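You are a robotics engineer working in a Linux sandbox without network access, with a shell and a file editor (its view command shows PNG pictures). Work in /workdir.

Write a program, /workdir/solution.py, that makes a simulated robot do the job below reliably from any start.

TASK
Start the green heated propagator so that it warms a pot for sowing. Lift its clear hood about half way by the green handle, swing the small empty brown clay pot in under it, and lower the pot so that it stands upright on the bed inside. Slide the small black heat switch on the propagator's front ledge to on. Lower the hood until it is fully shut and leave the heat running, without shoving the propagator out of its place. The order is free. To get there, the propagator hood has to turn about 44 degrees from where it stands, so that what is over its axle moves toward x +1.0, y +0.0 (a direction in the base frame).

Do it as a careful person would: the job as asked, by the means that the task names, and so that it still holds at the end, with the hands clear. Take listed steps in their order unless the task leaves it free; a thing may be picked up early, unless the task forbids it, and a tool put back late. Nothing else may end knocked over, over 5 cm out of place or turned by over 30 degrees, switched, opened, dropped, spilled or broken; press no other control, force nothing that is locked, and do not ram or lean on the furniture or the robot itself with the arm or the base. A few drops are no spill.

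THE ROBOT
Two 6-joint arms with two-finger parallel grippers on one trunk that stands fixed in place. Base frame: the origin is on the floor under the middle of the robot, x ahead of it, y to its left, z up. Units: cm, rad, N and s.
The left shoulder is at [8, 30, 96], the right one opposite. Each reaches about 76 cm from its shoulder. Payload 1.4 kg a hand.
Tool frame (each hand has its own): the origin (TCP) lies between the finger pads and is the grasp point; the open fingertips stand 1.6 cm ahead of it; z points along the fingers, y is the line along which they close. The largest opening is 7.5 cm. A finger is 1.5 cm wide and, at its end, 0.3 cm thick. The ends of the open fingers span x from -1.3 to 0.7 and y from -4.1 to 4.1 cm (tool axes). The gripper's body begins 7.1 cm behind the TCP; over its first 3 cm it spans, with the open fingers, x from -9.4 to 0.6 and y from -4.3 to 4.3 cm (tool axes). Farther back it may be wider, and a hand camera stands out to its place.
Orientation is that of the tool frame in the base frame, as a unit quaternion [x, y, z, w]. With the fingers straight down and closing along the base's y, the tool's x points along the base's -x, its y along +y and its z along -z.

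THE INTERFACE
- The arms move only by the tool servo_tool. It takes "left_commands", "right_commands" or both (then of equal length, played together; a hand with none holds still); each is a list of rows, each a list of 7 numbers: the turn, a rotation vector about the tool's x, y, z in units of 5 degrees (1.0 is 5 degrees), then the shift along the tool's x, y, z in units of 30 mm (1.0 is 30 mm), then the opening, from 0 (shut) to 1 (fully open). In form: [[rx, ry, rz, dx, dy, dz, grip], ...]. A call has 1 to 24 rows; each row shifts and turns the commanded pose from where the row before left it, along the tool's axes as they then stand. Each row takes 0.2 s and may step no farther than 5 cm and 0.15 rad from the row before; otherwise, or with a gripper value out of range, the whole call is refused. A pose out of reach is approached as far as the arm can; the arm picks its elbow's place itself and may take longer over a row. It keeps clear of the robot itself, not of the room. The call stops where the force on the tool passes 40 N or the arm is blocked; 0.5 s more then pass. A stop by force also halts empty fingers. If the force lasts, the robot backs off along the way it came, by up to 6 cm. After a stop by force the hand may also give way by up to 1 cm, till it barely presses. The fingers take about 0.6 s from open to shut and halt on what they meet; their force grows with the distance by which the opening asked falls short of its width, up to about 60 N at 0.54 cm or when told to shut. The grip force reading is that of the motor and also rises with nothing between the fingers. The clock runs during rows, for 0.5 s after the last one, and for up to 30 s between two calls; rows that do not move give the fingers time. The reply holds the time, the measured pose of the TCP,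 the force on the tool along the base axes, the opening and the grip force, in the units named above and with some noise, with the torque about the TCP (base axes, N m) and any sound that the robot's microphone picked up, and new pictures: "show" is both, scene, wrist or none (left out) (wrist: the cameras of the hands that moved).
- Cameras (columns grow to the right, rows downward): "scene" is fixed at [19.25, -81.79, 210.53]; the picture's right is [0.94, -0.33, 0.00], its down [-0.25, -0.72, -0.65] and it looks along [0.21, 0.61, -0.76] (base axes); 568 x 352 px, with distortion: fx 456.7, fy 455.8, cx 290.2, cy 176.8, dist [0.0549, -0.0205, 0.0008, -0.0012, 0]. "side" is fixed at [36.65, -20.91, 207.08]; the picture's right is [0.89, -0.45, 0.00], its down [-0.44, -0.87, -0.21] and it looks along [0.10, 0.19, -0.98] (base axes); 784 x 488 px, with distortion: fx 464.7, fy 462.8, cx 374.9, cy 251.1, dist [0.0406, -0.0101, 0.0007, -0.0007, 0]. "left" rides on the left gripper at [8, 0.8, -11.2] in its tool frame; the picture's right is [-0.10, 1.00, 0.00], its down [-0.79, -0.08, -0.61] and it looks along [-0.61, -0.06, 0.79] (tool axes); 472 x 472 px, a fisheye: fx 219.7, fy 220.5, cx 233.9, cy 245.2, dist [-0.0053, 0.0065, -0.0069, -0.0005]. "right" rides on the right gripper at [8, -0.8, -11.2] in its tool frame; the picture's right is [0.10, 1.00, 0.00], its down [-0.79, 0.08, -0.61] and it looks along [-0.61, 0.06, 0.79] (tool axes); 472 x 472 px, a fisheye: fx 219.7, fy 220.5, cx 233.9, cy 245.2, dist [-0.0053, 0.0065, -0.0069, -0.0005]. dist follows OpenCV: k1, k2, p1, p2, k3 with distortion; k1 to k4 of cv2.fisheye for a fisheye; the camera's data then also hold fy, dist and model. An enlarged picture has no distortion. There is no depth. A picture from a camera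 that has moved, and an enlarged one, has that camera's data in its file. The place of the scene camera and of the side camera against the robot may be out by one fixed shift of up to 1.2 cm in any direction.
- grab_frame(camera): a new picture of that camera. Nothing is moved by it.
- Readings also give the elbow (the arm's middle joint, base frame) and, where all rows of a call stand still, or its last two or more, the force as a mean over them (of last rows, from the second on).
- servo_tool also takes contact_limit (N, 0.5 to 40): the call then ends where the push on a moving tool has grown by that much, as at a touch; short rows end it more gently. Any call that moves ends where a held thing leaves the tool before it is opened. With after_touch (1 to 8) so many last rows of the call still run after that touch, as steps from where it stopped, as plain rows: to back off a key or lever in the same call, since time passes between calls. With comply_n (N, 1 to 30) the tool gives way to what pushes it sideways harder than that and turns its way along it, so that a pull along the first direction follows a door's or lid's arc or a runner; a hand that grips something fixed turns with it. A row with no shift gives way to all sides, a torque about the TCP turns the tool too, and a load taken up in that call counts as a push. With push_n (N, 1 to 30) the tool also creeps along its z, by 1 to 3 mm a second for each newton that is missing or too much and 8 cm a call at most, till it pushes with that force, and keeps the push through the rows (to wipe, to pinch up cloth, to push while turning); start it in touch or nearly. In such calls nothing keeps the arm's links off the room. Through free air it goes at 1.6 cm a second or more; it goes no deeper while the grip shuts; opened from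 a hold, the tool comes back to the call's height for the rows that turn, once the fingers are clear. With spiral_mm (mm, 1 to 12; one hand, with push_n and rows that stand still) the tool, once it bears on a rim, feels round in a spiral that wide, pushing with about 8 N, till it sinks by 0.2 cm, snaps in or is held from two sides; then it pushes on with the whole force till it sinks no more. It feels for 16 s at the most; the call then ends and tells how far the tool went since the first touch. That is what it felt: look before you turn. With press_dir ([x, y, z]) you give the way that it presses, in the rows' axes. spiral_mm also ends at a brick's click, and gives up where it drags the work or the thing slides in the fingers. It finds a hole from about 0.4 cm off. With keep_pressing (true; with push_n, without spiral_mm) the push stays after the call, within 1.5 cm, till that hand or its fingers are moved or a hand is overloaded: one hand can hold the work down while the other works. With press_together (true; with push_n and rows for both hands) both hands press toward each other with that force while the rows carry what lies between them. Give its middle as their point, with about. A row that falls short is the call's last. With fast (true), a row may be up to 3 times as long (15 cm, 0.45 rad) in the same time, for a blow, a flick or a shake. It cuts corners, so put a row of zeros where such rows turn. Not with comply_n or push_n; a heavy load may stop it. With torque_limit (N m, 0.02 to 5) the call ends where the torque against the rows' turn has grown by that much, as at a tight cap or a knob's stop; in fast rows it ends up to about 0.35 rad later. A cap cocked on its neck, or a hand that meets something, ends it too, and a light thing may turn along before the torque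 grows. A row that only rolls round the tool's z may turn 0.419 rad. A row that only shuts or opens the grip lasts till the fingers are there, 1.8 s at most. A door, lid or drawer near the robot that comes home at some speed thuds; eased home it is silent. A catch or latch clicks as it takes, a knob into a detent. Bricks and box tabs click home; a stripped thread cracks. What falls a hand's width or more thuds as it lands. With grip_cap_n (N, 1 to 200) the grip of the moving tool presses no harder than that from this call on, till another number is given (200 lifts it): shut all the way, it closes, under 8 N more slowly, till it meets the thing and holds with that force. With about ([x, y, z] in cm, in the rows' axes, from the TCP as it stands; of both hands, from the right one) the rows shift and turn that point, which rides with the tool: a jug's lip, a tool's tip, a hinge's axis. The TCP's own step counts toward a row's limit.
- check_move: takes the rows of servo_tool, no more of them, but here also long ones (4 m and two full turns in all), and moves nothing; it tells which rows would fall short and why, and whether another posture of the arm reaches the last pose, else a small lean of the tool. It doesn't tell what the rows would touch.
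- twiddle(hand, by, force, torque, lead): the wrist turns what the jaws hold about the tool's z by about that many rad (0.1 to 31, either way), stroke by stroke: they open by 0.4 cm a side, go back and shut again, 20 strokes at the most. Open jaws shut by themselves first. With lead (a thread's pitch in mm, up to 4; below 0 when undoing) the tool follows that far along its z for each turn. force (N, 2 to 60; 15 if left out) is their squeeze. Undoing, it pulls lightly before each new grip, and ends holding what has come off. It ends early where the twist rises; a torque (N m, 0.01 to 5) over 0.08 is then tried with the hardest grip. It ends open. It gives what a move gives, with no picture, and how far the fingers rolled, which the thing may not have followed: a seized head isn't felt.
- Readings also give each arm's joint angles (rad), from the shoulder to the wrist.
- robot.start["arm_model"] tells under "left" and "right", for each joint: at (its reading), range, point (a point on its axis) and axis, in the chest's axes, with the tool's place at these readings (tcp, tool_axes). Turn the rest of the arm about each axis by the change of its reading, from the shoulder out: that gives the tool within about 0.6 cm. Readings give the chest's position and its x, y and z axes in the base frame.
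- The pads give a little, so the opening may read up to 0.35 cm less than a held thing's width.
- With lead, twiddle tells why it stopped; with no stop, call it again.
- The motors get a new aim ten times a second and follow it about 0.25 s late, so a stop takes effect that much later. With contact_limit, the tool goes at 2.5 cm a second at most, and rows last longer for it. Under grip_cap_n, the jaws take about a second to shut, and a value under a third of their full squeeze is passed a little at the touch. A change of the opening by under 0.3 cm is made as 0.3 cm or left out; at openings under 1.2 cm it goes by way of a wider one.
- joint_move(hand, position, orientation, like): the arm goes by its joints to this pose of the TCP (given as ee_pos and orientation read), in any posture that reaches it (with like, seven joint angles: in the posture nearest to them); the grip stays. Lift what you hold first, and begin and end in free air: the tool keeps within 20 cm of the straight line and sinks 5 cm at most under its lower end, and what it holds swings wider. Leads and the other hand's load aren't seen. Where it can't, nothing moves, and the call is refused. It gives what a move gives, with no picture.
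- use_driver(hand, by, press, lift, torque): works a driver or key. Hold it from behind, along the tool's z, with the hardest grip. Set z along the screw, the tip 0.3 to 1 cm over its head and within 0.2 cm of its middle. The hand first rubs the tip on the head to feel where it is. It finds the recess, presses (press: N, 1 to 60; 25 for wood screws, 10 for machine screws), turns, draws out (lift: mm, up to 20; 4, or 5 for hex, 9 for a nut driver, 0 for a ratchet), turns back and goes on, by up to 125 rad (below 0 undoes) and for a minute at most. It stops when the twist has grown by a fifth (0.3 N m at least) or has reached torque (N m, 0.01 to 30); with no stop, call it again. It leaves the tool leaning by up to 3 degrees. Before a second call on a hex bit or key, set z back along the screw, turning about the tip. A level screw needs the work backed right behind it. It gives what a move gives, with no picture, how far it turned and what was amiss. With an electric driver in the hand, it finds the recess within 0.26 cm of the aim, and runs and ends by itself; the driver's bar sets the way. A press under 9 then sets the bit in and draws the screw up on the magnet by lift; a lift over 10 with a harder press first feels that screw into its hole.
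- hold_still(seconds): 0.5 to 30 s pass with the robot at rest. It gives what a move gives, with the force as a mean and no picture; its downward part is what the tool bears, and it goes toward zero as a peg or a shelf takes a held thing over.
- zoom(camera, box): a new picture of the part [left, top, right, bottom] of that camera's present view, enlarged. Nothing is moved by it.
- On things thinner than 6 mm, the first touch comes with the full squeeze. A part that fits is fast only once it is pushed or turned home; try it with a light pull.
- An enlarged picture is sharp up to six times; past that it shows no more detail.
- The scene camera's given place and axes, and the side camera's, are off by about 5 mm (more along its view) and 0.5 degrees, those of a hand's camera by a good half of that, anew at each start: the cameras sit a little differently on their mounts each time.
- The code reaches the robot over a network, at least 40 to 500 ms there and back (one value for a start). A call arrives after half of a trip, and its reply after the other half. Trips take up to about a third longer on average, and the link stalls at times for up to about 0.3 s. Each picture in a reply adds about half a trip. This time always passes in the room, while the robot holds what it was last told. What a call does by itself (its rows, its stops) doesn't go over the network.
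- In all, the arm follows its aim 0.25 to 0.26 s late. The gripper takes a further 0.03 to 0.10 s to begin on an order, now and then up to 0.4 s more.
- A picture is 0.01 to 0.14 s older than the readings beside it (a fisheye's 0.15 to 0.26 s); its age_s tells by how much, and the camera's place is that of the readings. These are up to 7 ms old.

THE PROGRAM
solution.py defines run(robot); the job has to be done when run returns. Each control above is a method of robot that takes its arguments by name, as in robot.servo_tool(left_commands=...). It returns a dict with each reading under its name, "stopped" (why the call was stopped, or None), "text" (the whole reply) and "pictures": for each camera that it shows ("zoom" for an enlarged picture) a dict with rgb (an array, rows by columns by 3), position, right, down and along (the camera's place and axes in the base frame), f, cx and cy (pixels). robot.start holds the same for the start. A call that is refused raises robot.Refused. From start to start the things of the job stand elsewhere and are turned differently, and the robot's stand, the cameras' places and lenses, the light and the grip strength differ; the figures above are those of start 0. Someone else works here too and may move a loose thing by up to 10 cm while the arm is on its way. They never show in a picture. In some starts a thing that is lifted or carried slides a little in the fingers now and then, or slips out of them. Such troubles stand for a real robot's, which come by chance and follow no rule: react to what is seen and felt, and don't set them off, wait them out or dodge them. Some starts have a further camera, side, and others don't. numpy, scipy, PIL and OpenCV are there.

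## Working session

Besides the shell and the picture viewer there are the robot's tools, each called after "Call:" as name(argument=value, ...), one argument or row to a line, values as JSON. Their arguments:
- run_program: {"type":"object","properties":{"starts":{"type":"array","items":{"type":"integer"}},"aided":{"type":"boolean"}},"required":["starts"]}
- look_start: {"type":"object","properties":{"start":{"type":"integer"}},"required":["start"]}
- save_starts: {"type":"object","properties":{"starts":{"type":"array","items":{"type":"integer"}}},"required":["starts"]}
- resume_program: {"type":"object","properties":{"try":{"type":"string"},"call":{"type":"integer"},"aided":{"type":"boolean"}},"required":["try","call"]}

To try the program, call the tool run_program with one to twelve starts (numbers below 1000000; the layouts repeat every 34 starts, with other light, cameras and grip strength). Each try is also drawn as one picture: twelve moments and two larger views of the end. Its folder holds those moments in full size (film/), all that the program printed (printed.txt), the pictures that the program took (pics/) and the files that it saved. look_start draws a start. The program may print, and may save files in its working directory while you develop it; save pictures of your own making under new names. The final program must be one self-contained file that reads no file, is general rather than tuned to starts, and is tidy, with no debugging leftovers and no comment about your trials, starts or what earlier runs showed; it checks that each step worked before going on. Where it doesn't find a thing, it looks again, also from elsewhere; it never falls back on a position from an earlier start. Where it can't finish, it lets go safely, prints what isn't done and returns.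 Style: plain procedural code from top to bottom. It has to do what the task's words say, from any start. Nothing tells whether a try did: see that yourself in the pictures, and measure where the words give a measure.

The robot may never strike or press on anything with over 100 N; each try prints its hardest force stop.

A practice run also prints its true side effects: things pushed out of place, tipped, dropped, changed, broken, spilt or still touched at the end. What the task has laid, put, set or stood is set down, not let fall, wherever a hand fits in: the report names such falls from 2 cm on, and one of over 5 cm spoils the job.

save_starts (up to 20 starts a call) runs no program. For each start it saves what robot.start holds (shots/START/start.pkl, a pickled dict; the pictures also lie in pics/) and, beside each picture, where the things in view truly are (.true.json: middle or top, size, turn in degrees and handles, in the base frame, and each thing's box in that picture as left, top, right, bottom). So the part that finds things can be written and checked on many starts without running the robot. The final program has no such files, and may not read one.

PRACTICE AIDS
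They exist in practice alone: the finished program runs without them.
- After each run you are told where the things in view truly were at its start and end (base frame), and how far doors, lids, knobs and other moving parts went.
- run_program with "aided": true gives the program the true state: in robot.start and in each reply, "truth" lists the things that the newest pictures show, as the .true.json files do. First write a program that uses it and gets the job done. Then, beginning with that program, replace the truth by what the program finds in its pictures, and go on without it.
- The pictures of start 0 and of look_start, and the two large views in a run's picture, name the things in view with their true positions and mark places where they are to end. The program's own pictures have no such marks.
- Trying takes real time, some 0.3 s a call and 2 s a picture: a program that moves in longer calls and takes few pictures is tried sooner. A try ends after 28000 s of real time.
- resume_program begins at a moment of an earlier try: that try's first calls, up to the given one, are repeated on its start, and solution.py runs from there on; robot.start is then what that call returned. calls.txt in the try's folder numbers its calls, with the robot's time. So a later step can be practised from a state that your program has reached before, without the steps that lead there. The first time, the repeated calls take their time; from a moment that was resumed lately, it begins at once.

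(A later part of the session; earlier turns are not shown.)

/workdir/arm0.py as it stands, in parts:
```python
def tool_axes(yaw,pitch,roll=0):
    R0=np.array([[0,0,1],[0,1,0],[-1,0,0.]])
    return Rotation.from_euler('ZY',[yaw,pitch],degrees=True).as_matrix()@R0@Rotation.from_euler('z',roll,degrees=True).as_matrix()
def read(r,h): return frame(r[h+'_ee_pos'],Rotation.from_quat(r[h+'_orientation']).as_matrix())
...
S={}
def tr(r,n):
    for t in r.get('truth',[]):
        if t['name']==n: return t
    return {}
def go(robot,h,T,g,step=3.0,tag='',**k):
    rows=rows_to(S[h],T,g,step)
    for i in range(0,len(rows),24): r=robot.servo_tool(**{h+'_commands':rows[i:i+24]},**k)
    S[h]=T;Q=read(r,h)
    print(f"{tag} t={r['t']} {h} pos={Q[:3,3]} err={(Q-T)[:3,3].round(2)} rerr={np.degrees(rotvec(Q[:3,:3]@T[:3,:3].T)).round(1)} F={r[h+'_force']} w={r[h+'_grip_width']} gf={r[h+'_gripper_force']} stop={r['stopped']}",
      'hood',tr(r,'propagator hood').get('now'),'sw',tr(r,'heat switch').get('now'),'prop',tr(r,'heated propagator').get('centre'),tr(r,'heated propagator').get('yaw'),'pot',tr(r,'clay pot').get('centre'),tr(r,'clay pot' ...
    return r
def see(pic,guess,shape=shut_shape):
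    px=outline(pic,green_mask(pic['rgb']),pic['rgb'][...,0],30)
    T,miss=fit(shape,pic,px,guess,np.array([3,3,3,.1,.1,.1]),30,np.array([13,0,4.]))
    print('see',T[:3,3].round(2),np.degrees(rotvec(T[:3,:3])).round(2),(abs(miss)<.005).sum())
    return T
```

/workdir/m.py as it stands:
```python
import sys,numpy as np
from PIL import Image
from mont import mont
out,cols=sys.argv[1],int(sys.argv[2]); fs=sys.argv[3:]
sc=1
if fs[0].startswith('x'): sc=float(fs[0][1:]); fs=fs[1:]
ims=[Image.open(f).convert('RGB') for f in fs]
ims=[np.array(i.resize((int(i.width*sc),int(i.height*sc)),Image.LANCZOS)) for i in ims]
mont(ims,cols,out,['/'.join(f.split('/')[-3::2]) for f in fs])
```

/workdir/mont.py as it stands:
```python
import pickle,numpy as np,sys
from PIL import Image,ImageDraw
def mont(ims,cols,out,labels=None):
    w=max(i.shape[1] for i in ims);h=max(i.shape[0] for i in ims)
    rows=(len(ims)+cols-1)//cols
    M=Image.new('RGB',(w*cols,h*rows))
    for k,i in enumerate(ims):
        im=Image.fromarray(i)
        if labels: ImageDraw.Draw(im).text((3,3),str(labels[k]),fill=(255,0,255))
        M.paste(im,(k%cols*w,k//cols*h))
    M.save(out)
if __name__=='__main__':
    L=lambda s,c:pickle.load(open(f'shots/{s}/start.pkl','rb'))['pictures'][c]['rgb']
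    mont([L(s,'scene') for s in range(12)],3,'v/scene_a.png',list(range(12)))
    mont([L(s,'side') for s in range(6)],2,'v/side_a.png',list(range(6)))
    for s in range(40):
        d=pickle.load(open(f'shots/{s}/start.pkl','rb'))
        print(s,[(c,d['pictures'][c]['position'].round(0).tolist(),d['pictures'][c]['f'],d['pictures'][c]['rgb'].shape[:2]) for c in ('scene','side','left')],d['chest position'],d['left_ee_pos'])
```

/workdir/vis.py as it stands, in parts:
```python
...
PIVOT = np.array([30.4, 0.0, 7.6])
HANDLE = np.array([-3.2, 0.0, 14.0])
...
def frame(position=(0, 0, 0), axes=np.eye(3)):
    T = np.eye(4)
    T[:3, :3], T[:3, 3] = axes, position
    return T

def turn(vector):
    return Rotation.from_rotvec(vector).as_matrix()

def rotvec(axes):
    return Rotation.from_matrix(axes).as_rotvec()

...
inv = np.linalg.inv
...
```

View /workdir/v/a.png

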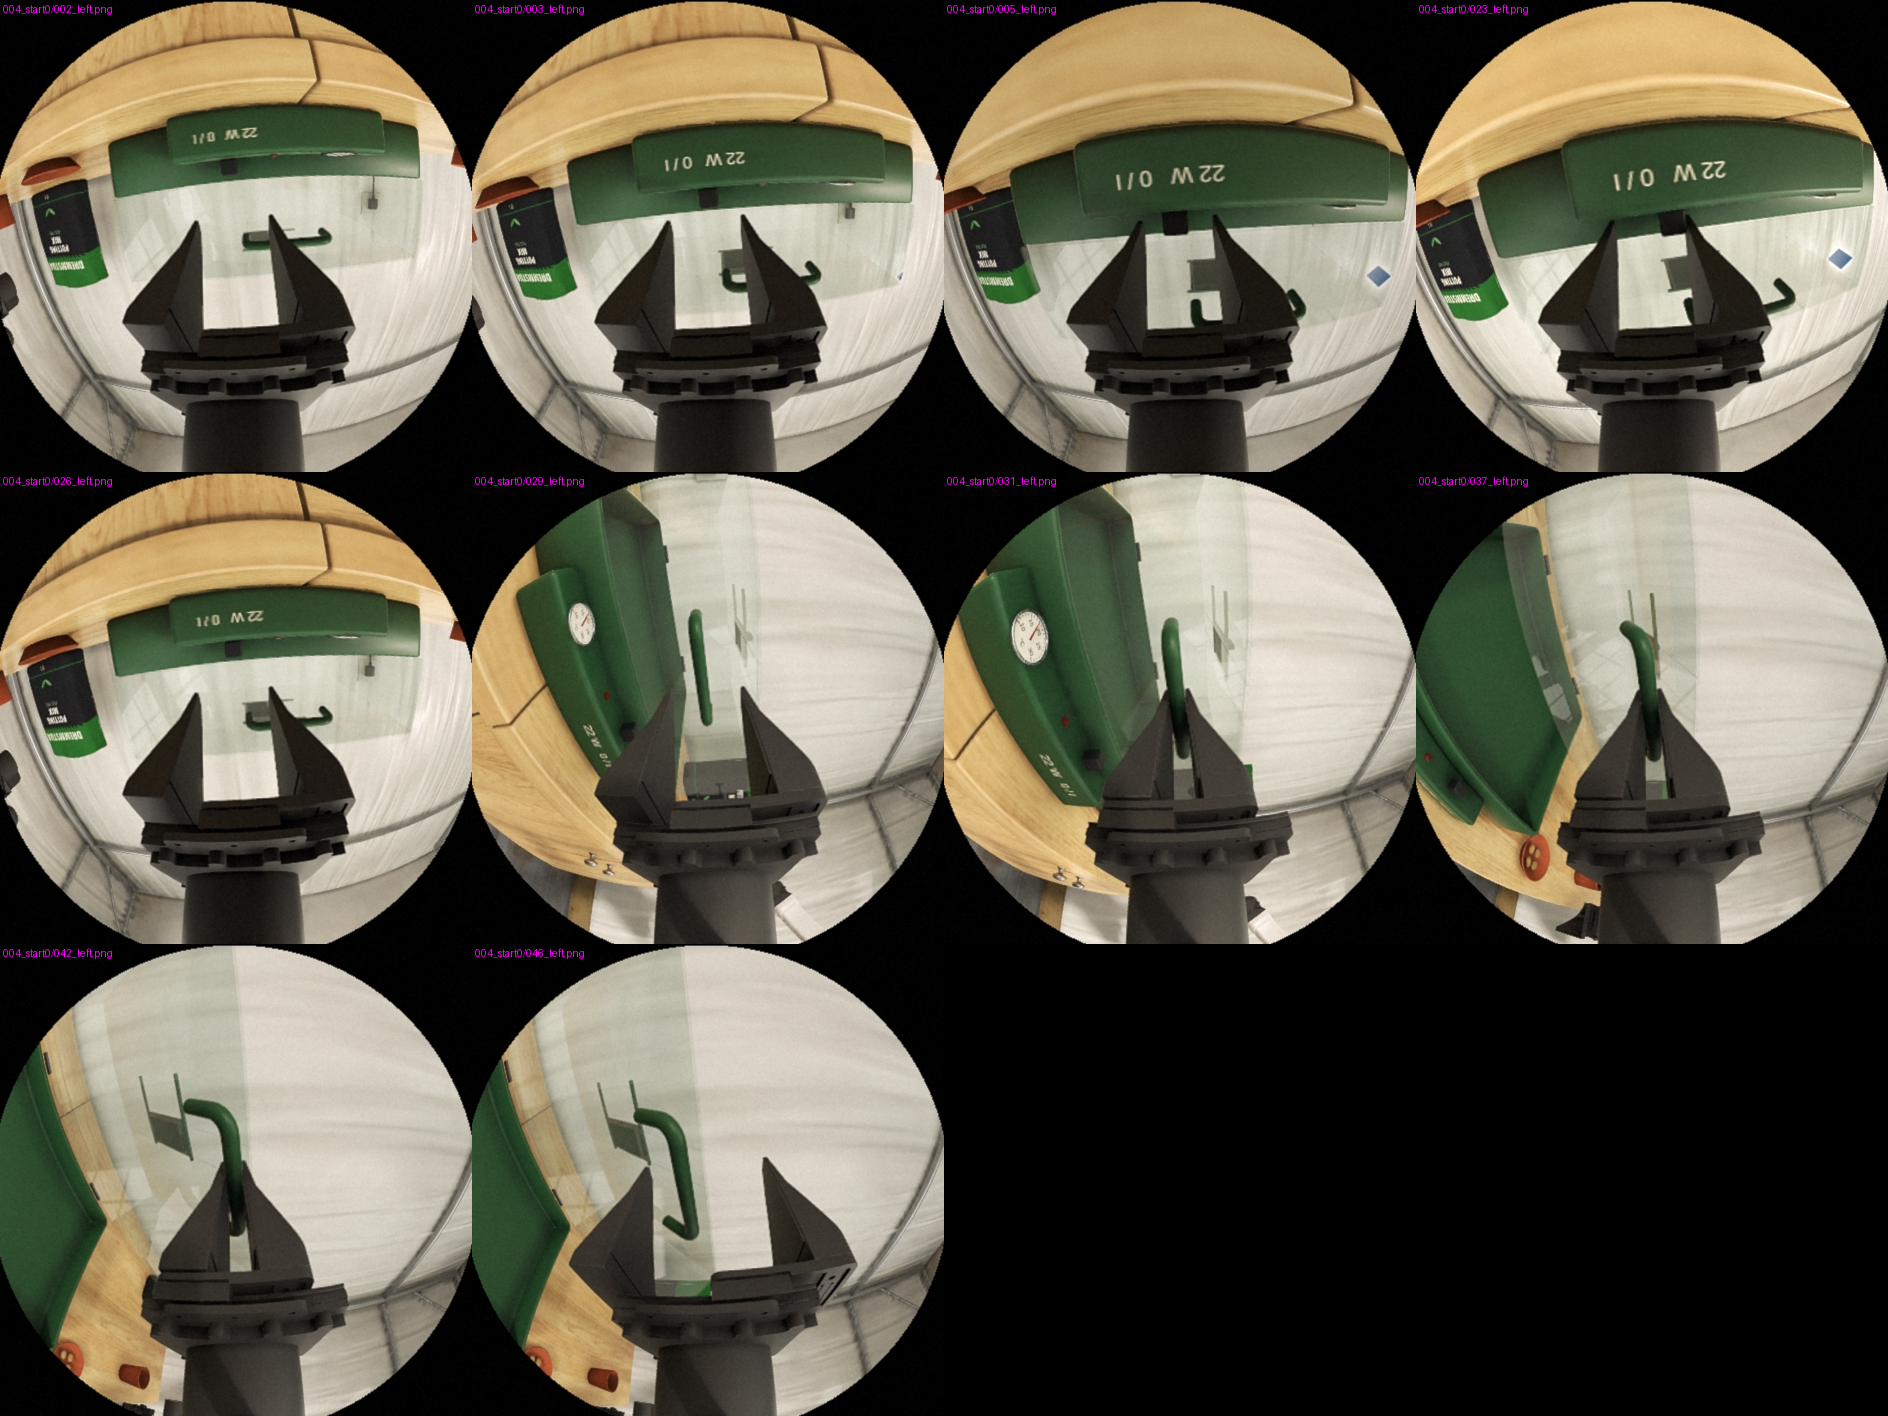

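View /workdir/v/b.png

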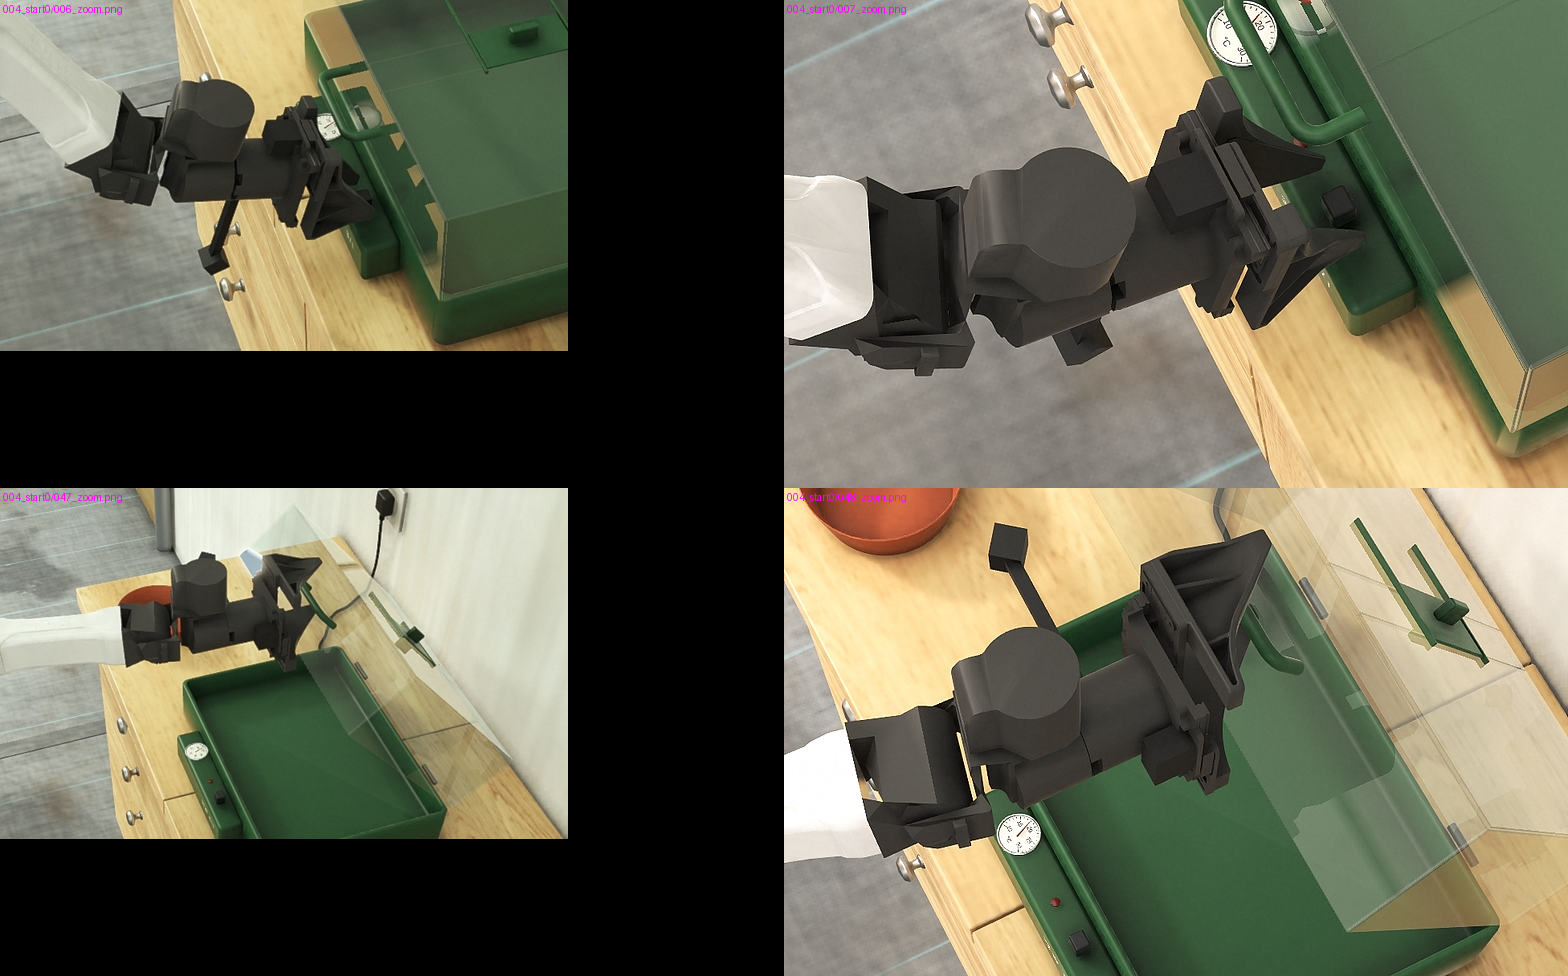

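```bash
cd /workdir && cat vis.py arm0.py > solution.py; cat >> solution.py <<'E'
def run(robot):
    r=robot.start
    for h in('left','right'): S[h]=read(r,h)
    yc=tr(r,'heated propagator')['centre'][1]
    P0=frame([56,yc,87])
    go(robot,'left',frame([34,30,100],tool_axes(0,70)),1)
    r=go(robot,'left',P0@frame([-12,-5.5,11],tool_axes(0,20)),.6,show='wrist')
    P=see(r['pictures']['left'],P0)
    r=go(robot,'left',P@frame([-7,-5.5,7],tool_axes(0,20)),.6,show='wrist')
    P=see(r['pictures']['left'],P)
    r=go(robot,'left',P@frame([-2.6,-5.5,6.6],tool_axes(0,20)),.6,step=1,show='wrist')
    W=P@frame([-2.6,-7,6.6],tool_axes(0,20))
    r=go(robot,'left',W,.6,step=1)
    for i in range(14):
        E=inv(read(r,'left'))@W
        E=frame(E[:3,3]*[.6,0,.6]+[0,-.8,0],turn(rotvec(E[:3,:3])))
        Q=read(r,'left')
        C=S['left'];C=frame(C[:3,3]+Q[:3,:3]@E[:3,3],Q[:3,:3]@E[:3,:3]@Q[:3,:3].T@C[:3,:3])
        r=go(robot,'left',C,.6,step=1,show='wrist',tag=f'{i}')
        if tr(r,'heat switch').get('now',0)>1.35:break
    r=go(robot,'left',W,.6,step=1)
    r=go(robot,'left',P@frame([-12,-5.5,9],tool_axes(0,15)),.6)
    r=go(robot,'left',P@frame([-12,-4,15],tool_axes(0,50)),1,show='wrist')
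    robot.zoom(camera='left',box=[156,90,316,250])
    r=go(robot,'left',P@frame([-12,0,14],tool_axes(0,0,90)),.6)
    r=go(robot,'left',P@frame([-7,0,14],tool_axes(0,0,90)),.6,show='wrist')
    P=see(r['pictures']['left'],P)
    r=go(robot,'left',P@frame(HANDLE,tool_axes(0,0,90)),.6,step=1)
    r=go(robot,'left',S['left'],0,grip_cap_n=6)
    def at(a): return P@frame(PIVOT+turn([0,np.radians(a),0])@(HANDLE-PIVOT),tool_axes(0,0,90))
    for a in range(10,51,10):
        r=go(robot,'left',at(a),0,step=1,tag=str(a))
    r=go(robot,'left',S['left'],.3,show='both')
    robot.hold_still(seconds=5)
    r=go(robot,'left',S['left'],.4,show='both')
    r=go(robot,'left',frame([-.5,0,-.5])@S['left'],.4,show='both')
E
```

```text
(no output)
```

Call:
run_program(
  starts=[0,8,10],
  aided=true,
)

```text
start 0: the program ran to its end; ended at 60 s after 31 calls; force stops 0; side effects: propagator hood is still touched; picture: runs/005_start0/film.png
truly, at the start (base frame, cm): propagator hood middle [70.7, 23.0, 102.8], turned to -0.0 degrees (shut 0.0, open 100.0); clay pot middle [57.4, -34.0, 90.5], turned 144.0 degrees; propagator bed top [71.0, 23.0, 89.8], turned 0.0 degrees; heat switch middle [54.0, 17.5, 92.9], slid to 0.0 (shut 0.0, open 1.4); broad bean seed middle [53.6, -9.1, 87.7], turned -13.0 degrees; broad bean seed middle [56.4, -9.1, 87.7], turned 2.0 degrees; bean saucer middle [55.0, -8.0, 88.0], turned 0.0 degrees; broad bean seed middle [53.6, -6.9, 87.7], turned 3.0 degrees; broad bean seed middle [56.4, -6.9, 87.7], turned -12.0 degrees; heated propagator middle [69.0, 23.0, 90.7], turned 0.0 degrees; vent slider middle [71.0, 20.5, 106.7], slid to 0.0 (shut 0.0, open 4.8); top chest drawer middle [69.3, 55.0, 74.4], slid to 0.0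 (shut 0.0, open 44.5); right store cupboard door middle [50.7, -42.7, 49.0], turned to 0.0 degrees (shut 0.0, open 108.0); soaking saucer middle [59.0, 68.0, 89.0], turned 0.0 degrees
truly, at the end (base frame, cm): propagator hood middle [82.0, 23.0, 111.8], turned to 48.2 degrees (shut 0.0, open 100.0); clay pot middle [57.4, -34.0, 90.5], turned 144.0 degrees; propagator bed top [71.0, 23.0, 89.8], turned 0.0 degrees; heat switch middle [54.0, 16.0, 92.9], slid to 1.4 (shut 0.0, open 1.4); vent slider middle [85.1, 20.5, 114.2], slid to 0.0 (shut 0.0, open 4.8); broad bean seed middle [53.6, -9.1, 87.7], turned -13.0 degrees; broad bean seed middle [56.4, -9.1, 87.7], turned 2.0 degrees; bean saucer middle [55.0, -8.0, 88.0], turned 0.0 degrees; broad bean seed middle [53.6, -6.9, 87.7], turned 3.0 degrees; broad bean seed middle [56.4, -6.9, 87.7], turned -12.0 degrees; heated propagator middle [69.0, 22.9, 90.7], turned 0.0 degrees; right store cupboard door middle [50.7, -42.7, 49.0], turned to 0.0 degrees (shut 0.0, open 108.0)
truly, parts that move: propagator hood turns from 0 (shut) to 100 (open) degrees: -0 at the start, -0 to 48.2 on the way, 48.2 at the end; heat switch slides from 0 (shut) to 14 (open) mm: 0 at the start, 0 to 14 on the way, 14 at the end; vent slider slides from 0 (shut) to 48 (open) mm: 0 at the start, 0 to 0 on the way, 0 at the end; top chest drawer slides from 0 (shut) to 445 (open) mm: 0 at the start, 0 to 0 on the way, 0 at the end; right store cupboard door turns from 0 (shut) to 108 (open) degrees: 0 at the start, 0 to 0 on the way, 0 at the end
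8 left pos=[ 43.54  22.85 102.3 ] err=[ 0.11 -0.07  0.36] rerr=[-0.6 -0.2  0.1] F=[-0.8, -0.7, 3.4] w=4.5 gf=0.0 stop=None hood -0.0 sw 1.4 prop [69.0, 22.9, 90.7] 0.0 pot [57.4, -34.0, 90.5] 0 []
 t=33.1 left pos=[ 48.18  23.01 102.31] err=[-0.25  0.01  0.25] rerr=[-0.3 -0.2 -0. ] F=[-5.1, 0.7, 0.4] w=4.5 gf=0.1 stop=None hood -0.0 sw 1.4 prop [69.0, 22.9, 90.7] 0.0 pot [57.4, -34.0, 90.5] 0 []
see [55.79 23.12 88.14] [-0.88 -1.6   1.29] 275
 t=35.0 left pos=[ 51.94  23.28 102.26] err=[-0.25  0.02  0.21] rerr=[-0.1 -0.2 -0.3] F=[-5.0, 1.7, 0.4] w=4.5 gf=0.1 stop=None hood -0.0 sw 1.4 prop [69.0, 22.9, 90.7] 0.0 pot [57.4, -34.0, 90.5] 0 []
 t=38.5 left pos=[ 51.97  23.27 101.96] err=[-0.22  0.01 -0.09] rerr=[ 0.1  0.2 -0.3] F=[-3.5, -0.3, 0.3] w=1.0 gf=22.3 stop=None hood 0.0 sw 1.4 prop [69.0, 22.9, 90.7] 0.0 pot [57.4, -34.0, 90.5] 0 []
10 t=40.6 left pos=[ 53.2   23.32 106.26] err=[-0.45 -0.06 -1.57] rerr=[-0.1  2.3  0.3] F=[-5.8, -0.6, -3.0] w=1.0 gf=22.8 stop=None hood 7.4 sw 1.4 prop [69.0, 22.9, 90.7] 0.0 pot [57.4, -34.0, 90.5] 0 []
20 t=42.7 left pos=[ 55.81  23.38 112.17] err=[-0.29 -0.14 -1.1 ] rerr=[-0.1  1.5  0.3] F=[-6.1, -0.5, -3.3] w=0.98 gf=22.3 stop=None hood 18.1 sw 1.4 prop [69.0, 22.9, 90.7] 0.0 pot [57.4, -34.0, 90.5] 0 []
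30 t=44.8 left pos=[ 59.14  23.42 117.07] err=[-0.3  -0.26 -1.13] rerr=[-0.1  1.9 -0.1] F=[-5.7, 1.0, -3.0] w=0.96 gf=21.5 stop=None hood 28.0 sw 1.4 prop [69.0, 22.9, 90.7] 0.0 pot [57.4, -34.0, 90.5] 0 []
40 t=46.9 left pos=[ 63.32  23.48 121.42] err=[-0.28 -0.36 -1.05] rerr=[-0.2  1.8 -0.3] F=[-5.6, -0.9, -4.1] w=0.96 gf=19.9 stop=None hood 38.1 sw 1.4 prop [69.0, 22.9, 90.7] 0.0 pot [57.4, -34.0, 90.5] 0 []
50 t=48.9 left pos=[ 68.23  23.51 125.01] err=[-0.2  -0.49 -0.95] rerr=[-0.2  1.9 -0.4] F=[-12.0, 1.9, -6.5] w=0.94 gf=20.1 stop=None hood 48.2 sw 1.4 prop [69.0, 22.9, 90.7] 0.0 pot [57.4, -34.0, 90.5] 0 []
 t=50.2 left pos=[ 68.21  23.82 125.67] err=[-0.22 -0.18 -0.29] rerr=[ 0.   0.7 -0.1] F=[-3.7, 0.9, -1.6] w=2.24 gf=0.1 stop=None hood 48.2 sw 1.4 prop [69.0, 22.9, 90.7] 0.0 pot [57.4, -34.0, 90.5] 0 []
 t=57.7 left pos=[ 68.18  23.84 125.89] err=[-0.25 -0.16 -0.07] rerr=[-0.3  0.6 -0. ] F=[-5.7, 0.8, -2.8] w=3.04 gf=0.0 stop=None hood 48.2 sw 1.4 prop [69.0, 22.9, 90.7] 0.0 pot [57.4, -34.0, 90.5] 0 []
 t=59.2 left pos=[ 68.29  23.87 124.54] err=[ 0.36 -0.13 -0.92] rerr=[-0.   1.4 -0.2] F=[7.5, -2.3, 2.1] w=3.04 gf=0.0 stop=None hood 48.2 sw 1.4 prop [69.0, 22.9, 90.7] 0.0 pot [57.4, -34.0, 90.5] 0 []

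start 8: the program ran to its end; ended at 57 s after 36 calls; force stops 0; side effects: propagator hood is still touched; picture: runs/005_start8/film.png
truly, at the start (base frame, cm): propagator hood middle [70.7, 18.0, 102.8], turned to -0.0 degrees (shut 0.0, open 100.0); clay pot middle [63.3, -47.3, 90.5], turned 147.0 degrees; propagator bed top [71.0, 18.0, 89.8], turned 0.0 degrees; heat switch middle [54.0, 12.5, 92.9], slid to 0.0 (shut 0.0, open 1.4); broad bean seed middle [53.6, -14.1, 87.7], turned -13.0 degrees; broad bean seed middle [53.6, -11.9, 87.7], turned 3.0 degrees; bean saucer middle [55.0, -13.0, 88.0], turned 0.0 degrees; broad bean seed middle [56.4, -14.1, 87.7], turned 2.0 degrees; broad bean seed middle [56.4, -11.9, 87.7], turned -12.0 degrees; heated propagator middle [69.0, 18.0, 90.7], turned 0.0 degrees; soaking saucer middle [59.0, 63.0, 89.0], turned 0.0 degrees; top chest drawer middle [69.3, 50.0, 74.4], slid to 0.0 (shut 0.0, open 44.5); vent slider middle [71.0, 15.5, 106.7], slid to 0.0 (shut 0.0, open 4.8); right store cupboard door middle [50.7, -47.7, 49.0], turned to 0.0 degrees (shut 0.0, open 108.0)
truly, at the end (base frame, cm): propagator hood middle [81.8, 15.5, 111.8], turned to 48.1 degrees (shut 0.0, open 100.0); clay pot middle [63.3, -47.3, 90.5], turned 147.0 degrees; propagator bed top [70.9, 14.2, 89.8], turned 7.0 degrees; heat switch middle [54.6, 6.7, 92.9], slid to 0.09 (shut 0.0, open 1.4); vent slider middle [85.2, 13.3, 114.2], slid to 0.0 (shut 0.0, open 4.8); broad bean seed middle [53.6, -14.1, 87.7], turned -13.0 degrees; broad bean seed middle [53.6, -11.9, 87.7], turned 3.0 degrees; bean saucer middle [55.0, -13.0, 88.0], turned 0.0 degrees; broad bean seed middle [56.4, -14.1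, 87.7], turned 2.0 degrees; broad bean seed middle [56.4, -11.9, 87.7], turned -12.0 degrees; heated propagator middle [68.9, 14.0, 90.7], turned 7.0 degrees; right store cupboard door middle [50.7, -47.7, 49.0], turned to 0.0 degrees (shut 0.0, open 108.0)
truly, parts that move: propagator hood turns from 0 (shut) to 100 (open) degrees: -0 at the start, -0 to 48.3 on the way, 48.1 at the end; heat switch slides from 0 (shut) to 14 (open) mm: 0 at the start, 0 to 2 on the way, 0.9 at the end; top chest drawer slides from 0 (shut) to 445 (open) mm: 0 at the start, 0 to 0 on the way, 0 at the end; vent slider slides from 0 (shut) to 48 (open) mm: 0 at the start, 0 to 0 on the way, 0 at the end; right store cupboard door turns from 0 (shut) to 108 (open) degrees: 0 at the start, 0 to 0 on the way, 0 at the end; left store cupboard door turns from 0 (shut) to 108 (open) degrees: 0 at the start, 0 to 0 on the way, 0 at the end
os=[ 45.59  18.47 101.32] err=[ 0.05 -0.2   0.37] rerr=[-0.5 -0.5  0.2] F=[-2.1, -0.2, -0.7] w=4.51 gf=0.0 stop=None hood -0.0 sw 0.09 prop [68.5, 14.1, 90.7] 6.0 pot [63.3, -47.3, 90.5] 0 []
 t=33.0 left pos=[ 50.14  18.4  100.57] err=[-0.38 -0.02 -0.03] rerr=[-0.5 -0.2  0.1] F=[-4.2, 1.1, 1.2] w=4.51 gf=0.1 stop=None hood -0.0 sw 0.09 prop [68.5, 14.1, 90.7] 6.0 pot [63.3, -47.3, 90.5] 0 []
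see [56.51 13.11 86.93] [1.57 0.32 3.59] 243
 t=35.2 left pos=[ 53.28  12.74 100.93] err=[-0.12  0.21 -0.01] rerr=[-0.3  0.1 -0.1] F=[-2.1, 2.7, 1.0] w=4.51 gf=0.0 stop=None hood -0.0 sw 0.09 prop [68.5, 14.1, 90.7] 6.0 pot [63.3, -47.3, 90.5] 0 []
 t=38.5 left pos=[ 53.25  12.66 100.95] err=[-0.15  0.13  0.01] rerr=[-0.2 -0.  -0.2] F=[-1.7, 1.3, -0.6] w=0.98 gf=19.5 stop=None hood -0.0 sw 0.09 prop [68.5, 14.1, 90.7] 6.0 pot [63.3, -47.3, 90.5] 0 []
10 t=40.3 left pos=[ 54.64  12.83 104.85] err=[-0.42  0.36 -1.82] rerr=[0.1 2.  1.7] F=[-5.1, 1.8, -4.4] w=0.98 gf=20.3 stop=None hood 6.7 sw 0.09 prop [68.8, 14.0, 90.7] 6.0 pot [63.3, -47.3, 90.5] 0 []
20 t=42.2 left pos=[ 57.24  13.14 110.68] err=[-0.44  0.65 -1.34] rerr=[-0.2  1.4  2.7] F=[-5.5, 2.4, -2.4] w=0.98 gf=20.1 stop=None hood 17.3 sw 0.09 prop [68.9, 14.0, 90.7] 7.0 pot [63.3, -47.3, 90.5] 0 []
30 t=44.1 left pos=[ 60.7   13.34 116.02] err=[-0.49  0.76 -0.82] rerr=[-0.4  1.3  2.1] F=[-6.2, 4.5, -2.6] w=0.98 gf=19.8 stop=None hood 28.1 sw 0.09 prop [68.9, 14.0, 90.7] 7.0 pot [63.3, -47.3, 90.5] 0 []
40 t=45.9 left pos=[ 65.03  13.89 120.49] err=[-0.45  1.16 -0.49] rerr=[-0.4  1.   2.7] F=[-12.5, 7.6, -5.4] w=0.98 gf=19.7 stop=None hood 38.5 sw 0.09 prop [68.9, 14.0, 90.7] 7.0 pot [63.3, -47.3, 90.5] 0 []
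50 t=47.8 left pos=[ 69.74  14.51 123.96] err=[-0.68  1.56 -0.35] rerr=[-0.7  0.4  3.4] F=[-4.4, 3.9, 0.1] w=0.96 gf=18.9 stop=None hood 48.3 sw 0.09 prop [68.9, 14.0, 90.7] 7.0 pot [63.3, -47.3, 90.5] 0 []
 t=48.8 left pos=[ 70.11  13.14 123.66] err=[-0.31  0.19 -0.65] rerr=[-0.3  0.2  0.5] F=[1.2, -0.2, 0.3] w=2.28 gf=0.1 stop=None hood 48.3 sw 0.09 prop [68.9, 14.0, 90.7] 7.0 pot [63.3, -47.3, 90.5] 0 []
 t=55.7 left pos=[ 70.12  13.15 123.65] err=[-0.3   0.2  -0.66] rerr=[-0.3  0.2  0.5] F=[0.5, -0.3, 0.0] w=2.98 gf=0.1 stop=None hood 48.3 sw 0.09 prop [68.9, 14.0, 90.7] 7.0 pot [63.3, -47.3, 90.5] 0 []
 t=56.7 left pos=[ 69.73  13.02 123.14] err=[-0.19  0.07 -0.67] rerr=[-0.4 -0.1  0.4] F=[11.5, -5.8, 5.2] w=2.95 gf=0.1 stop=None hood 48.1 sw 0.09 prop [68.9, 14.0, 90.7] 7.0 pot [63.3, -47.3, 90.5] 0 []

start 10: the program ran to its end; ended at 53 s after 35 calls; force stops 0; side effects: propagator hood is still touched; picture: runs/005_start10/film.png
truly, at the start (base frame, cm): propagator hood middle [70.7, 33.0, 102.8], turned to -0.0 degrees (shut 0.0, open 100.0); clay pot middle [55.7, -27.8, 90.5], turned -99.0 degrees; propagator bed top [71.0, 33.0, 89.8], turned 0.0 degrees; heat switch middle [54.0, 27.5, 92.9], slid to 0.0 (shut 0.0, open 1.4); heated propagator middle [69.0, 33.0, 90.7], turned 0.0 degrees; broad bean seed middle [53.6, 3.1, 87.7], turned 3.0 degrees; broad bean seed middle [56.4, 3.1, 87.7], turned -12.0 degrees; bean saucer middle [55.0, 2.0, 88.0], turned 0.0 degrees; broad bean seed middle [53.6, 0.9, 87.7], turned -13.0 degrees; broad bean seed middle [56.4, 0.9, 87.7], turned 2.0 degrees; vent slider middle [71.0, 30.5, 106.7], slid to 0.0 (shut 0.0, open 4.8); right store cupboard door middle [50.7, -32.7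, 49.0], turned to 0.0 degrees (shut 0.0, open 108.0); left store cupboard door middle [50.7, 12.3, 49.0], turned to 0.0 degrees (shut 0.0, open 108.0)
truly, at the end (base frame, cm): propagator hood middle [83.2, 31.5, 111.7], turned to 47.8 degrees (shut 0.0, open 100.0); clay pot middle [55.7, -27.8, 90.5], turned -99.0 degrees; propagator bed top [72.4, 30.5, 89.8], turned 5.0 degrees; heat switch middle [56.0, 22.3, 92.9], slid to 1.17 (shut 0.0, open 1.4); vent slider middle [86.5, 29.2, 114.2], slid to 0.0 (shut 0.0, open 4.8); broad bean seed middle [53.6, 0.9, 87.7], turned -13.0 degrees; broad bean seed middle [56.4, 0.9, 87.7], turned 2.0 degrees; heated propagator middle [70.4, 30.3, 90.7], turned 5.0 degrees; bean saucer middle [55.0, 2.0, 88.0], turned 0.0 degrees; broad bean seed middle [53.6, 3.1, 87.7], turned 3.0 degrees; broad bean seed middle [56.4, 3.1, 87.7], turned -12.0 degrees; right store cupboard door middle [50.7, -32.7, 49.0], turned to 0.0 degrees (shut 0.0, open 108.0)
truly, parts that move: propagator hood turns from 0 (shut) to 100 (open) degrees: -0 at the start, -0 to 47.8 on the way, 47.8 at the end; heat switch slides from 0 (shut) to 14 (open) mm: 0 at the start, 0 to 13.9 on the way, 11.7 at the end; vent slider slides from 0 (shut) to 48 (open) mm: 0 at the start, 0 to 0 on the way, 0 at the end; right store cupboard door turns from 0 (shut) to 108 (open) degrees: 0 at the start, 0 to 0 on the way, 0 at the end; left store cupboard door turns from 0 (shut) to 108 (open) degrees: 0 at the start, 0 to 0 on the way, 0 at the end
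03  32.67 101.99] err=[ 0.02 -0.11  0.18] rerr=[-0.2 -0.1  0.2] F=[-0.1, -0.7, 2.8] w=4.51 gf=0.0 stop=None hood -0.0 sw 1.17 prop [69.5, 30.3, 90.7] 5.0 pot [55.7, -27.8, 90.5] 0 []
 t=29.1 left pos=[ 49.57  32.89 101.3 ] err=[-0.44 -0.05 -0.3 ] rerr=[-0.2  0.5  0.3] F=[-4.3, -1.6, 1.9] w=4.51 gf=0.0 stop=None hood -0.0 sw 1.17 prop [69.5, 30.3, 90.7] 5.0 pot [55.7, -27.8, 90.5] 0 []
see [57.55 29.26 86.91] [0.28 0.11 6.29] 302
 t=31.3 left pos=[ 54.19  28.86 100.73] err=[-0.21  0.02 -0.18] rerr=[-0.1  0.6 -0.2] F=[-3.8, 0.9, 2.4] w=4.51 gf=0.1 stop=None hood -0.0 sw 1.17 prop [69.5, 30.3, 90.7] 5.0 pot [55.7, -27.8, 90.5] 0 []
 t=35.0 left pos=[ 54.19  28.88 100.98] err=[-0.21  0.04  0.07] rerr=[-0.2 -0.2  0.1] F=[-2.2, 0.5, 0.4] w=0.89 gf=35.3 stop=None hood 0.1 sw 1.17 prop [69.5, 30.3, 90.7] 5.0 pot [55.7, -27.8, 90.5] 0 []
10 t=36.8 left pos=[ 55.6   29.07 104.08] err=[-0.42  0.08 -2.57] rerr=[-0.4  3.9  0.7] F=[-2.7, -0.5, -4.6] w=0.86 gf=35.1 stop=None hood 5.2 sw 1.17 prop [70.1, 30.3, 90.7] 5.0 pot [55.7, -27.8, 90.5] 0 []
20 t=38.6 left pos=[ 58.35  29.25 110.27] err=[-0.26 -0.   -1.74] rerr=[-0.5  2.4  1. ] F=[-7.7, -0.1, -3.7] w=0.86 gf=35.0 stop=None hood 16.4 sw 1.17 prop [70.4, 30.3, 90.7] 5.0 pot [55.7, -27.8, 90.5] 0 []
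30 t=40.3 left pos=[ 61.76  29.55 115.56] err=[-0.33 -0.06 -1.28] rerr=[-0.6  2.1  0.6] F=[-6.8, -0.3, -2.7] w=0.84 gf=34.5 stop=None hood 26.9 sw 1.17 prop [70.4, 30.3, 90.7] 5.0 pot [55.7, -27.8, 90.5] 0 []
40 t=42.1 left pos=[ 66.03  29.93 120.12] err=[-0.32 -0.13 -0.87] rerr=[-0.8  1.6  0.5] F=[-8.3, -0.8, -4.5] w=0.84 gf=34.0 stop=None hood 37.4 sw 1.17 prop [70.4, 30.3, 90.7] 5.0 pot [55.7, -27.8, 90.5] 0 []
50 t=43.9 left pos=[ 70.99  30.36 123.83] err=[-0.26 -0.22 -0.51] rerr=[-0.9  1.3  0.4] F=[-12.0, -0.1, -5.6] w=0.84 gf=33.2 stop=None hood 47.8 sw 1.17 prop [70.4, 30.3, 90.7] 5.0 pot [55.7, -27.8, 90.5] 0 []
 t=46.1 left pos=[ 70.94  30.19 123.84] err=[-0.31 -0.39 -0.5 ] rerr=[-0.9  1.2  0.5] F=[-0.6, 0.0, -1.4] w=2.23 gf=0.1 stop=None hood 47.8 sw 1.17 prop [70.4, 30.3, 90.7] 5.0 pot [55.7, -27.8, 90.5] 0 []
 t=52.5 left pos=[ 70.93  30.21 123.98] err=[-0.32 -0.37 -0.36] rerr=[-0.9  0.9  0.4] F=[1.9, -0.7, 0.3] w=3.02 gf=0.0 stop=None hood 47.8 sw 1.17 prop [70.4, 30.3, 90.7] 5.0 pot [55.7, -27.8, 90.5] 0 []
 t=53.4 left pos=[ 70.83  30.35 123.96] err=[ 0.08 -0.23  0.12] rerr=[-0.2 -0.4 -0. ] F=[11.8, -1.7, 5.6] w=3.02 gf=0.0 stop=None hood 47.8 sw 1.17 prop [70.4, 30.3, 90.7] 5.0 pot [55.7, -27.8, 90.5] 0 []
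```

```bash
cd /workdir && for s in 0 8 10; do sed -n 6,23p runs/005_start$s/printed.txt | grep -E '^[0-9]' | sed -E 's/left pos=//; s/stop=None hood -0.0//; s/pot .*//; s/ +/ /g'; echo; done; python3 m.py v/a.png 4 $(for s in 0 8 10; do P=runs/005_start$s/pics; ls $P/*left.png | sed -n '4p;10p'; ls $P/*left.png | tail -5 | head -1; ls $P/*zoom.png; done)
```

```text
0 t=10.5 [53.13 15.62 94.91] err=[-0.07 0.44 0.09] rerr=[0.2 0.1 0.4] F=[-3.2, 4.4, -2.3] w=4.5 gf=0.2 sw 0.0 prop [69.0, 23.0, 90.7] 0.0 
1 t=11.8 [53.16 15.51 94.83] err=[-0.06 1.13 0.03] rerr=[0.9 0.1 1.7] F=[-4.9, 5.1, 2.4] w=4.52 gf=0.5 sw 0.0 prop [69.0, 23.0, 90.7] 0.0 
2 t=13.1 [53.15 15.39 94.83] err=[-0.08 1.81 0.01] rerr=[1.7 0.1 3. ] F=[-5.0, 5.9, 1.0] w=4.52 gf=1.2 sw 0.0 prop [69.0, 23.0, 90.7] 0.0 
3 t=14.4 [53.2 15.34 94.81] err=[-0.05 2.56 -0.02] rerr=[2.7 0.1 4.4] F=[-5.1, 5.6, 1.5] w=4.52 gf=1.9 sw 0.01 prop [69.0, 23.0, 90.7] 0.0 
4 t=15.6 [53.21 15.27 94.8 ] err=[-0.03 3.29 -0.05] rerr=[3.7 0.3 5.8] F=[-8.8, 9.3, 2.9] w=4.56 gf=2.8 sw 0.01 prop [69.0, 23.0, 90.7] 0.0 
5 t=16.9 [53.3 15.16 94.75] err=[ 0.06 3.98 -0.13] rerr=[4.5 0.5 7.4] F=[-6.5, 7.0, 2.1] w=4.56 gf=2.6 sw 0.08 prop [69.0, 23.0, 90.7] 0.0 
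6 t=18.2 [53.4 14.73 94.72] err=[ 0.22 4.36 -0.22] rerr=[5. 0.5 8.2] F=[-4.5, 6.7, 2.9] w=4.56 gf=3.0 sw 0.46 prop [69.0, 23.0, 90.7] 0.0 
7 t=19.4 [53.36 13.97 94.75] err=[ 0.31 4.4 -0.28] rerr=[4.9 0.5 8.2] F=[-7.1, 10.2, 2.2] w=4.56 gf=3.1 sw 1.2 prop [69.0, 23.0, 90.7] 0.0 
8 t=20.7 [53.37 13.65 94.77] err=[ 0.44 4.88 -0.35] rerr=[5.1 0.6 8.6] F=[-9.5, 11.4, 2.3] w=4.56 gf=4.6 sw 1.4 prop [69.0, 23.0, 90.7] 0.0 

0 t=9.3 [54.06 11.17 93.02] err=[0.04 0.7 0.33] rerr=[ 0.4 -0.6 0.7] F=[-4.8, 3.4, 0.0] w=4.51 gf=0.4 sw 0.0 prop [69.0, 18.0, 90.7] 0.0 
1 t=10.3 [54.1 11.07 92.97] err=[0.12 1.4 0.37] rerr=[ 1.3 -0.7 1.8] F=[-5.1, 5.7, 0.7] w=4.51 gf=1.2 sw 0.0 prop [69.0, 18.0, 90.7] 0.0 
2 t=11.2 [54.12 11. 92.93] err=[0.21 2.13 0.4 ] rerr=[ 2.4 -0.6 3.3] F=[-5.0, 5.9, 0.5] w=4.54 gf=1.2 sw 0.0 prop [69.0, 18.0, 90.7] 0.0 
3 t=12.1 [54.11 10.91 92.93] err=[0.26 2.83 0.44] rerr=[ 3.2 -0.5 4.9] F=[-4.0, 5.8, 2.6] w=4.56 gf=2.8 sw 0.01 prop [69.0, 18.0, 90.7] 0.0 
4 t=13.1 [54.12 10.84 92.9 ] err=[0.34 3.56 0.46] rerr=[ 4.1 -0.3 6.4] F=[-6.7, 8.6, 3.4] w=4.56 gf=3.1 sw 0.01 prop [69.0, 18.0, 90.7] 0.0 
5 t=14.0 [54.31 9.95 92.85] err=[0.6 3.47 0.43] rerr=[ 3.6 -0.6 6.3] F=[-1.8, 5.8, 2.5] w=4.54 gf=2.4 sw 0.09 prop [69.1, 17.4, 90.8] 1.0 
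6 t=15.0 [54.21 8.82 92.88] err=[0.74 3.13 0.43] rerr=[ 3. -1.1 5.8] F=[-4.4, 6.8, -1.4] w=4.54 gf=1.7 sw 0.11 prop [69.0, 16.6, 90.7] 3.0 
7 t=15.9 [54.06 8.04 92.85] err=[0.82 3.14 0.39] rerr=[ 3.1 -1.2 5.6] F=[-3.0, 7.6, 1.1] w=4.54 gf=2.0 sw 0.12 prop [68.9, 16.1, 90.7] 3.0 
8 t=16.8 [53.94 7.28 92.83] err=[0.86 3.17 0.35] rerr=[ 3.1 -1.4 5.6] F=[-3.9, 7.9, -0.1] w=4.54 gf=1.9 sw 0.13 prop [68.8, 15.6, 90.7] 4.0 
9 t=17.8 [53.87 6.51 92.81] err=[0.89 3.2 0.31] rerr=[ 3. -1.3 5.7] F=[-6.6, 9.8, 0.3] w=4.54 gf=2.1 sw 0.14 prop [68.8, 15.0, 90.7] 5.0 
10 t=18.7 [53.76 5.76 92.82] err=[0.85 3.24 0.28] rerr=[ 3.2 -1.1 5.9] F=[-5.4, 8.8, 0.7] w=4.54 gf=1.7 sw 0.16 prop [68.7, 14.5, 90.7] 6.0 
11 t=19.6 [53.77 5.04 92.83] err=[0.88 3.32 0.27] rerr=[ 3.2 -1.2 6. ] F=[-3.3, 8.0, 0.9] w=4.54 gf=2.0 sw 0.17 prop [68.7, 14.0, 90.7] 7.0 
12 t=20.6 [53.72 4.27 92.86] err=[0.89 3.35 0.29] rerr=[ 3.5 -1.3 6.1] F=[-3.3, 8.3, 1.2] w=4.54 gf=1.8 sw 0.19 prop [68.7, 13.5, 90.7] 8.0 
13 t=21.5 [53.68 3.54 92.84] err=[0.9 3.42 0.3 ] rerr=[ 3.7 -1.2 6.2] F=[-3.9, 8.6, 0.9] w=4.54 gf=1.9 sw 0.2 prop [68.7, 13.0, 90.7] 9.0 

0 t=8.6 [54.05 26.43 93.78] err=[-0.48 1.04 -0.12] rerr=[0.7 0.1 2.3] F=[-11.9, 3.9, 0.7] w=4.51 gf=1.0 sw 0.0 prop [69.0, 33.0, 90.7] 0.0 
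1 t=9.4 [54.03 26.3 93.75] err=[-0.7 1.7 -0.21] rerr=[1.2 0.8 3.7] F=[-7.6, 2.0, 3.0] w=4.54 gf=1.7 sw 0.0 prop [69.0, 33.0, 90.7] 0.0 
2 t=10.2 [54.16 25.99 93.64] err=[-0.77 2.18 -0.41] rerr=[1.4 1.3 4.6] F=[-11.3, 5.2, 4.8] w=4.54 gf=1.1 sw -0.0 prop [69.1, 33.0, 90.7] 0.0 
3 t=11.1 [54.3 25.47 93.64] err=[-0.76 2.46 -0.56] rerr=[1.5 1.8 5.2] F=[-12.5, 4.1, 1.6] w=4.54 gf=2.0 sw 0.0 prop [69.3, 32.9, 90.7] 0.0 
4 t=11.9 [54.39 25.11 93.61] err=[-0.73 2.9 -0.74] rerr=[1.9 2. 5.6] F=[-7.9, 5.5, 2.4] w=4.54 gf=2.2 sw 0.0 prop [69.3, 32.8, 90.7] 1.0 
5 t=12.7 [54.44 24.95 93.62] err=[-0.68 3.54 -0.88] rerr=[2.7 2.2 6.7] F=[-7.8, 7.5, 1.1] w=4.56 gf=2.9 sw 0.04 prop [69.3, 32.8, 90.7] 1.0 
6 t=13.5 [54.59 24.03 93.66] err=[-0.53 3.43 -0.97] rerr=[3.5 2.1 6.7] F=[-6.4, 5.7, -0.5] w=4.54 gf=2.1 sw 0.46 prop [69.5, 32.4, 90.7] 2.0 
7 t=14.3 [54.69 22.79 93.84] err=[-0.33 2.99 -0.89] rerr=[3.2 1.5 5.6] F=[-1.6, 5.8, 0.5] w=4.54 gf=1.7 sw 0.68 prop [69.5, 31.7, 90.7] 3.0 
8 t=15.1 [54.64 21.9 94.01] err=[-0.18 2.91 -0.74] rerr=[3.1 1.1 4.8] F=[-2.8, 5.6, -0.3] w=4.54 gf=1.5 sw 0.84 prop [69.5, 31.2, 90.7] 4.0 
9 t=15.9 [54.61 21.13 94.15] err=[-0.08 2.94 -0.51] rerr=[3.1 0.8 5. ] F=[-2.9, 5.2, -1.7] w=4.54 gf=2.0 sw 0.95 prop [69.5, 30.7, 90.7] 4.0 
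10 t=16.7 [54.65 20.36 94.16] err=[ 0.01 2.97 -0.31] rerr=[2.9 0.5 5.1] F=[-2.9, 6.0, 0.5] w=4.54 gf=1.7 sw 1.08 prop [69.5, 30.3, 90.7] 5.0 
11 t=17.5 [54.66 19.57 94.13] err=[ 0.07 2.98 -0.15] rerr=[2.9 0.1 5.2] F=[-3.5, 5.7, 0.3] w=4.54 gf=1.8 sw 1.24 prop [69.4, 29.8, 90.7] 6.0 
12 t=18.3 [54.71 18.73 94.07] err=[ 0.18 2.94 -0.02] rerr=[ 3. -0.1 5.4] F=[-2.7, 6.4, 0.6] w=4.54 gf=2.2 sw 1.39 prop [69.4, 29.4, 90.7] 7.0 
```

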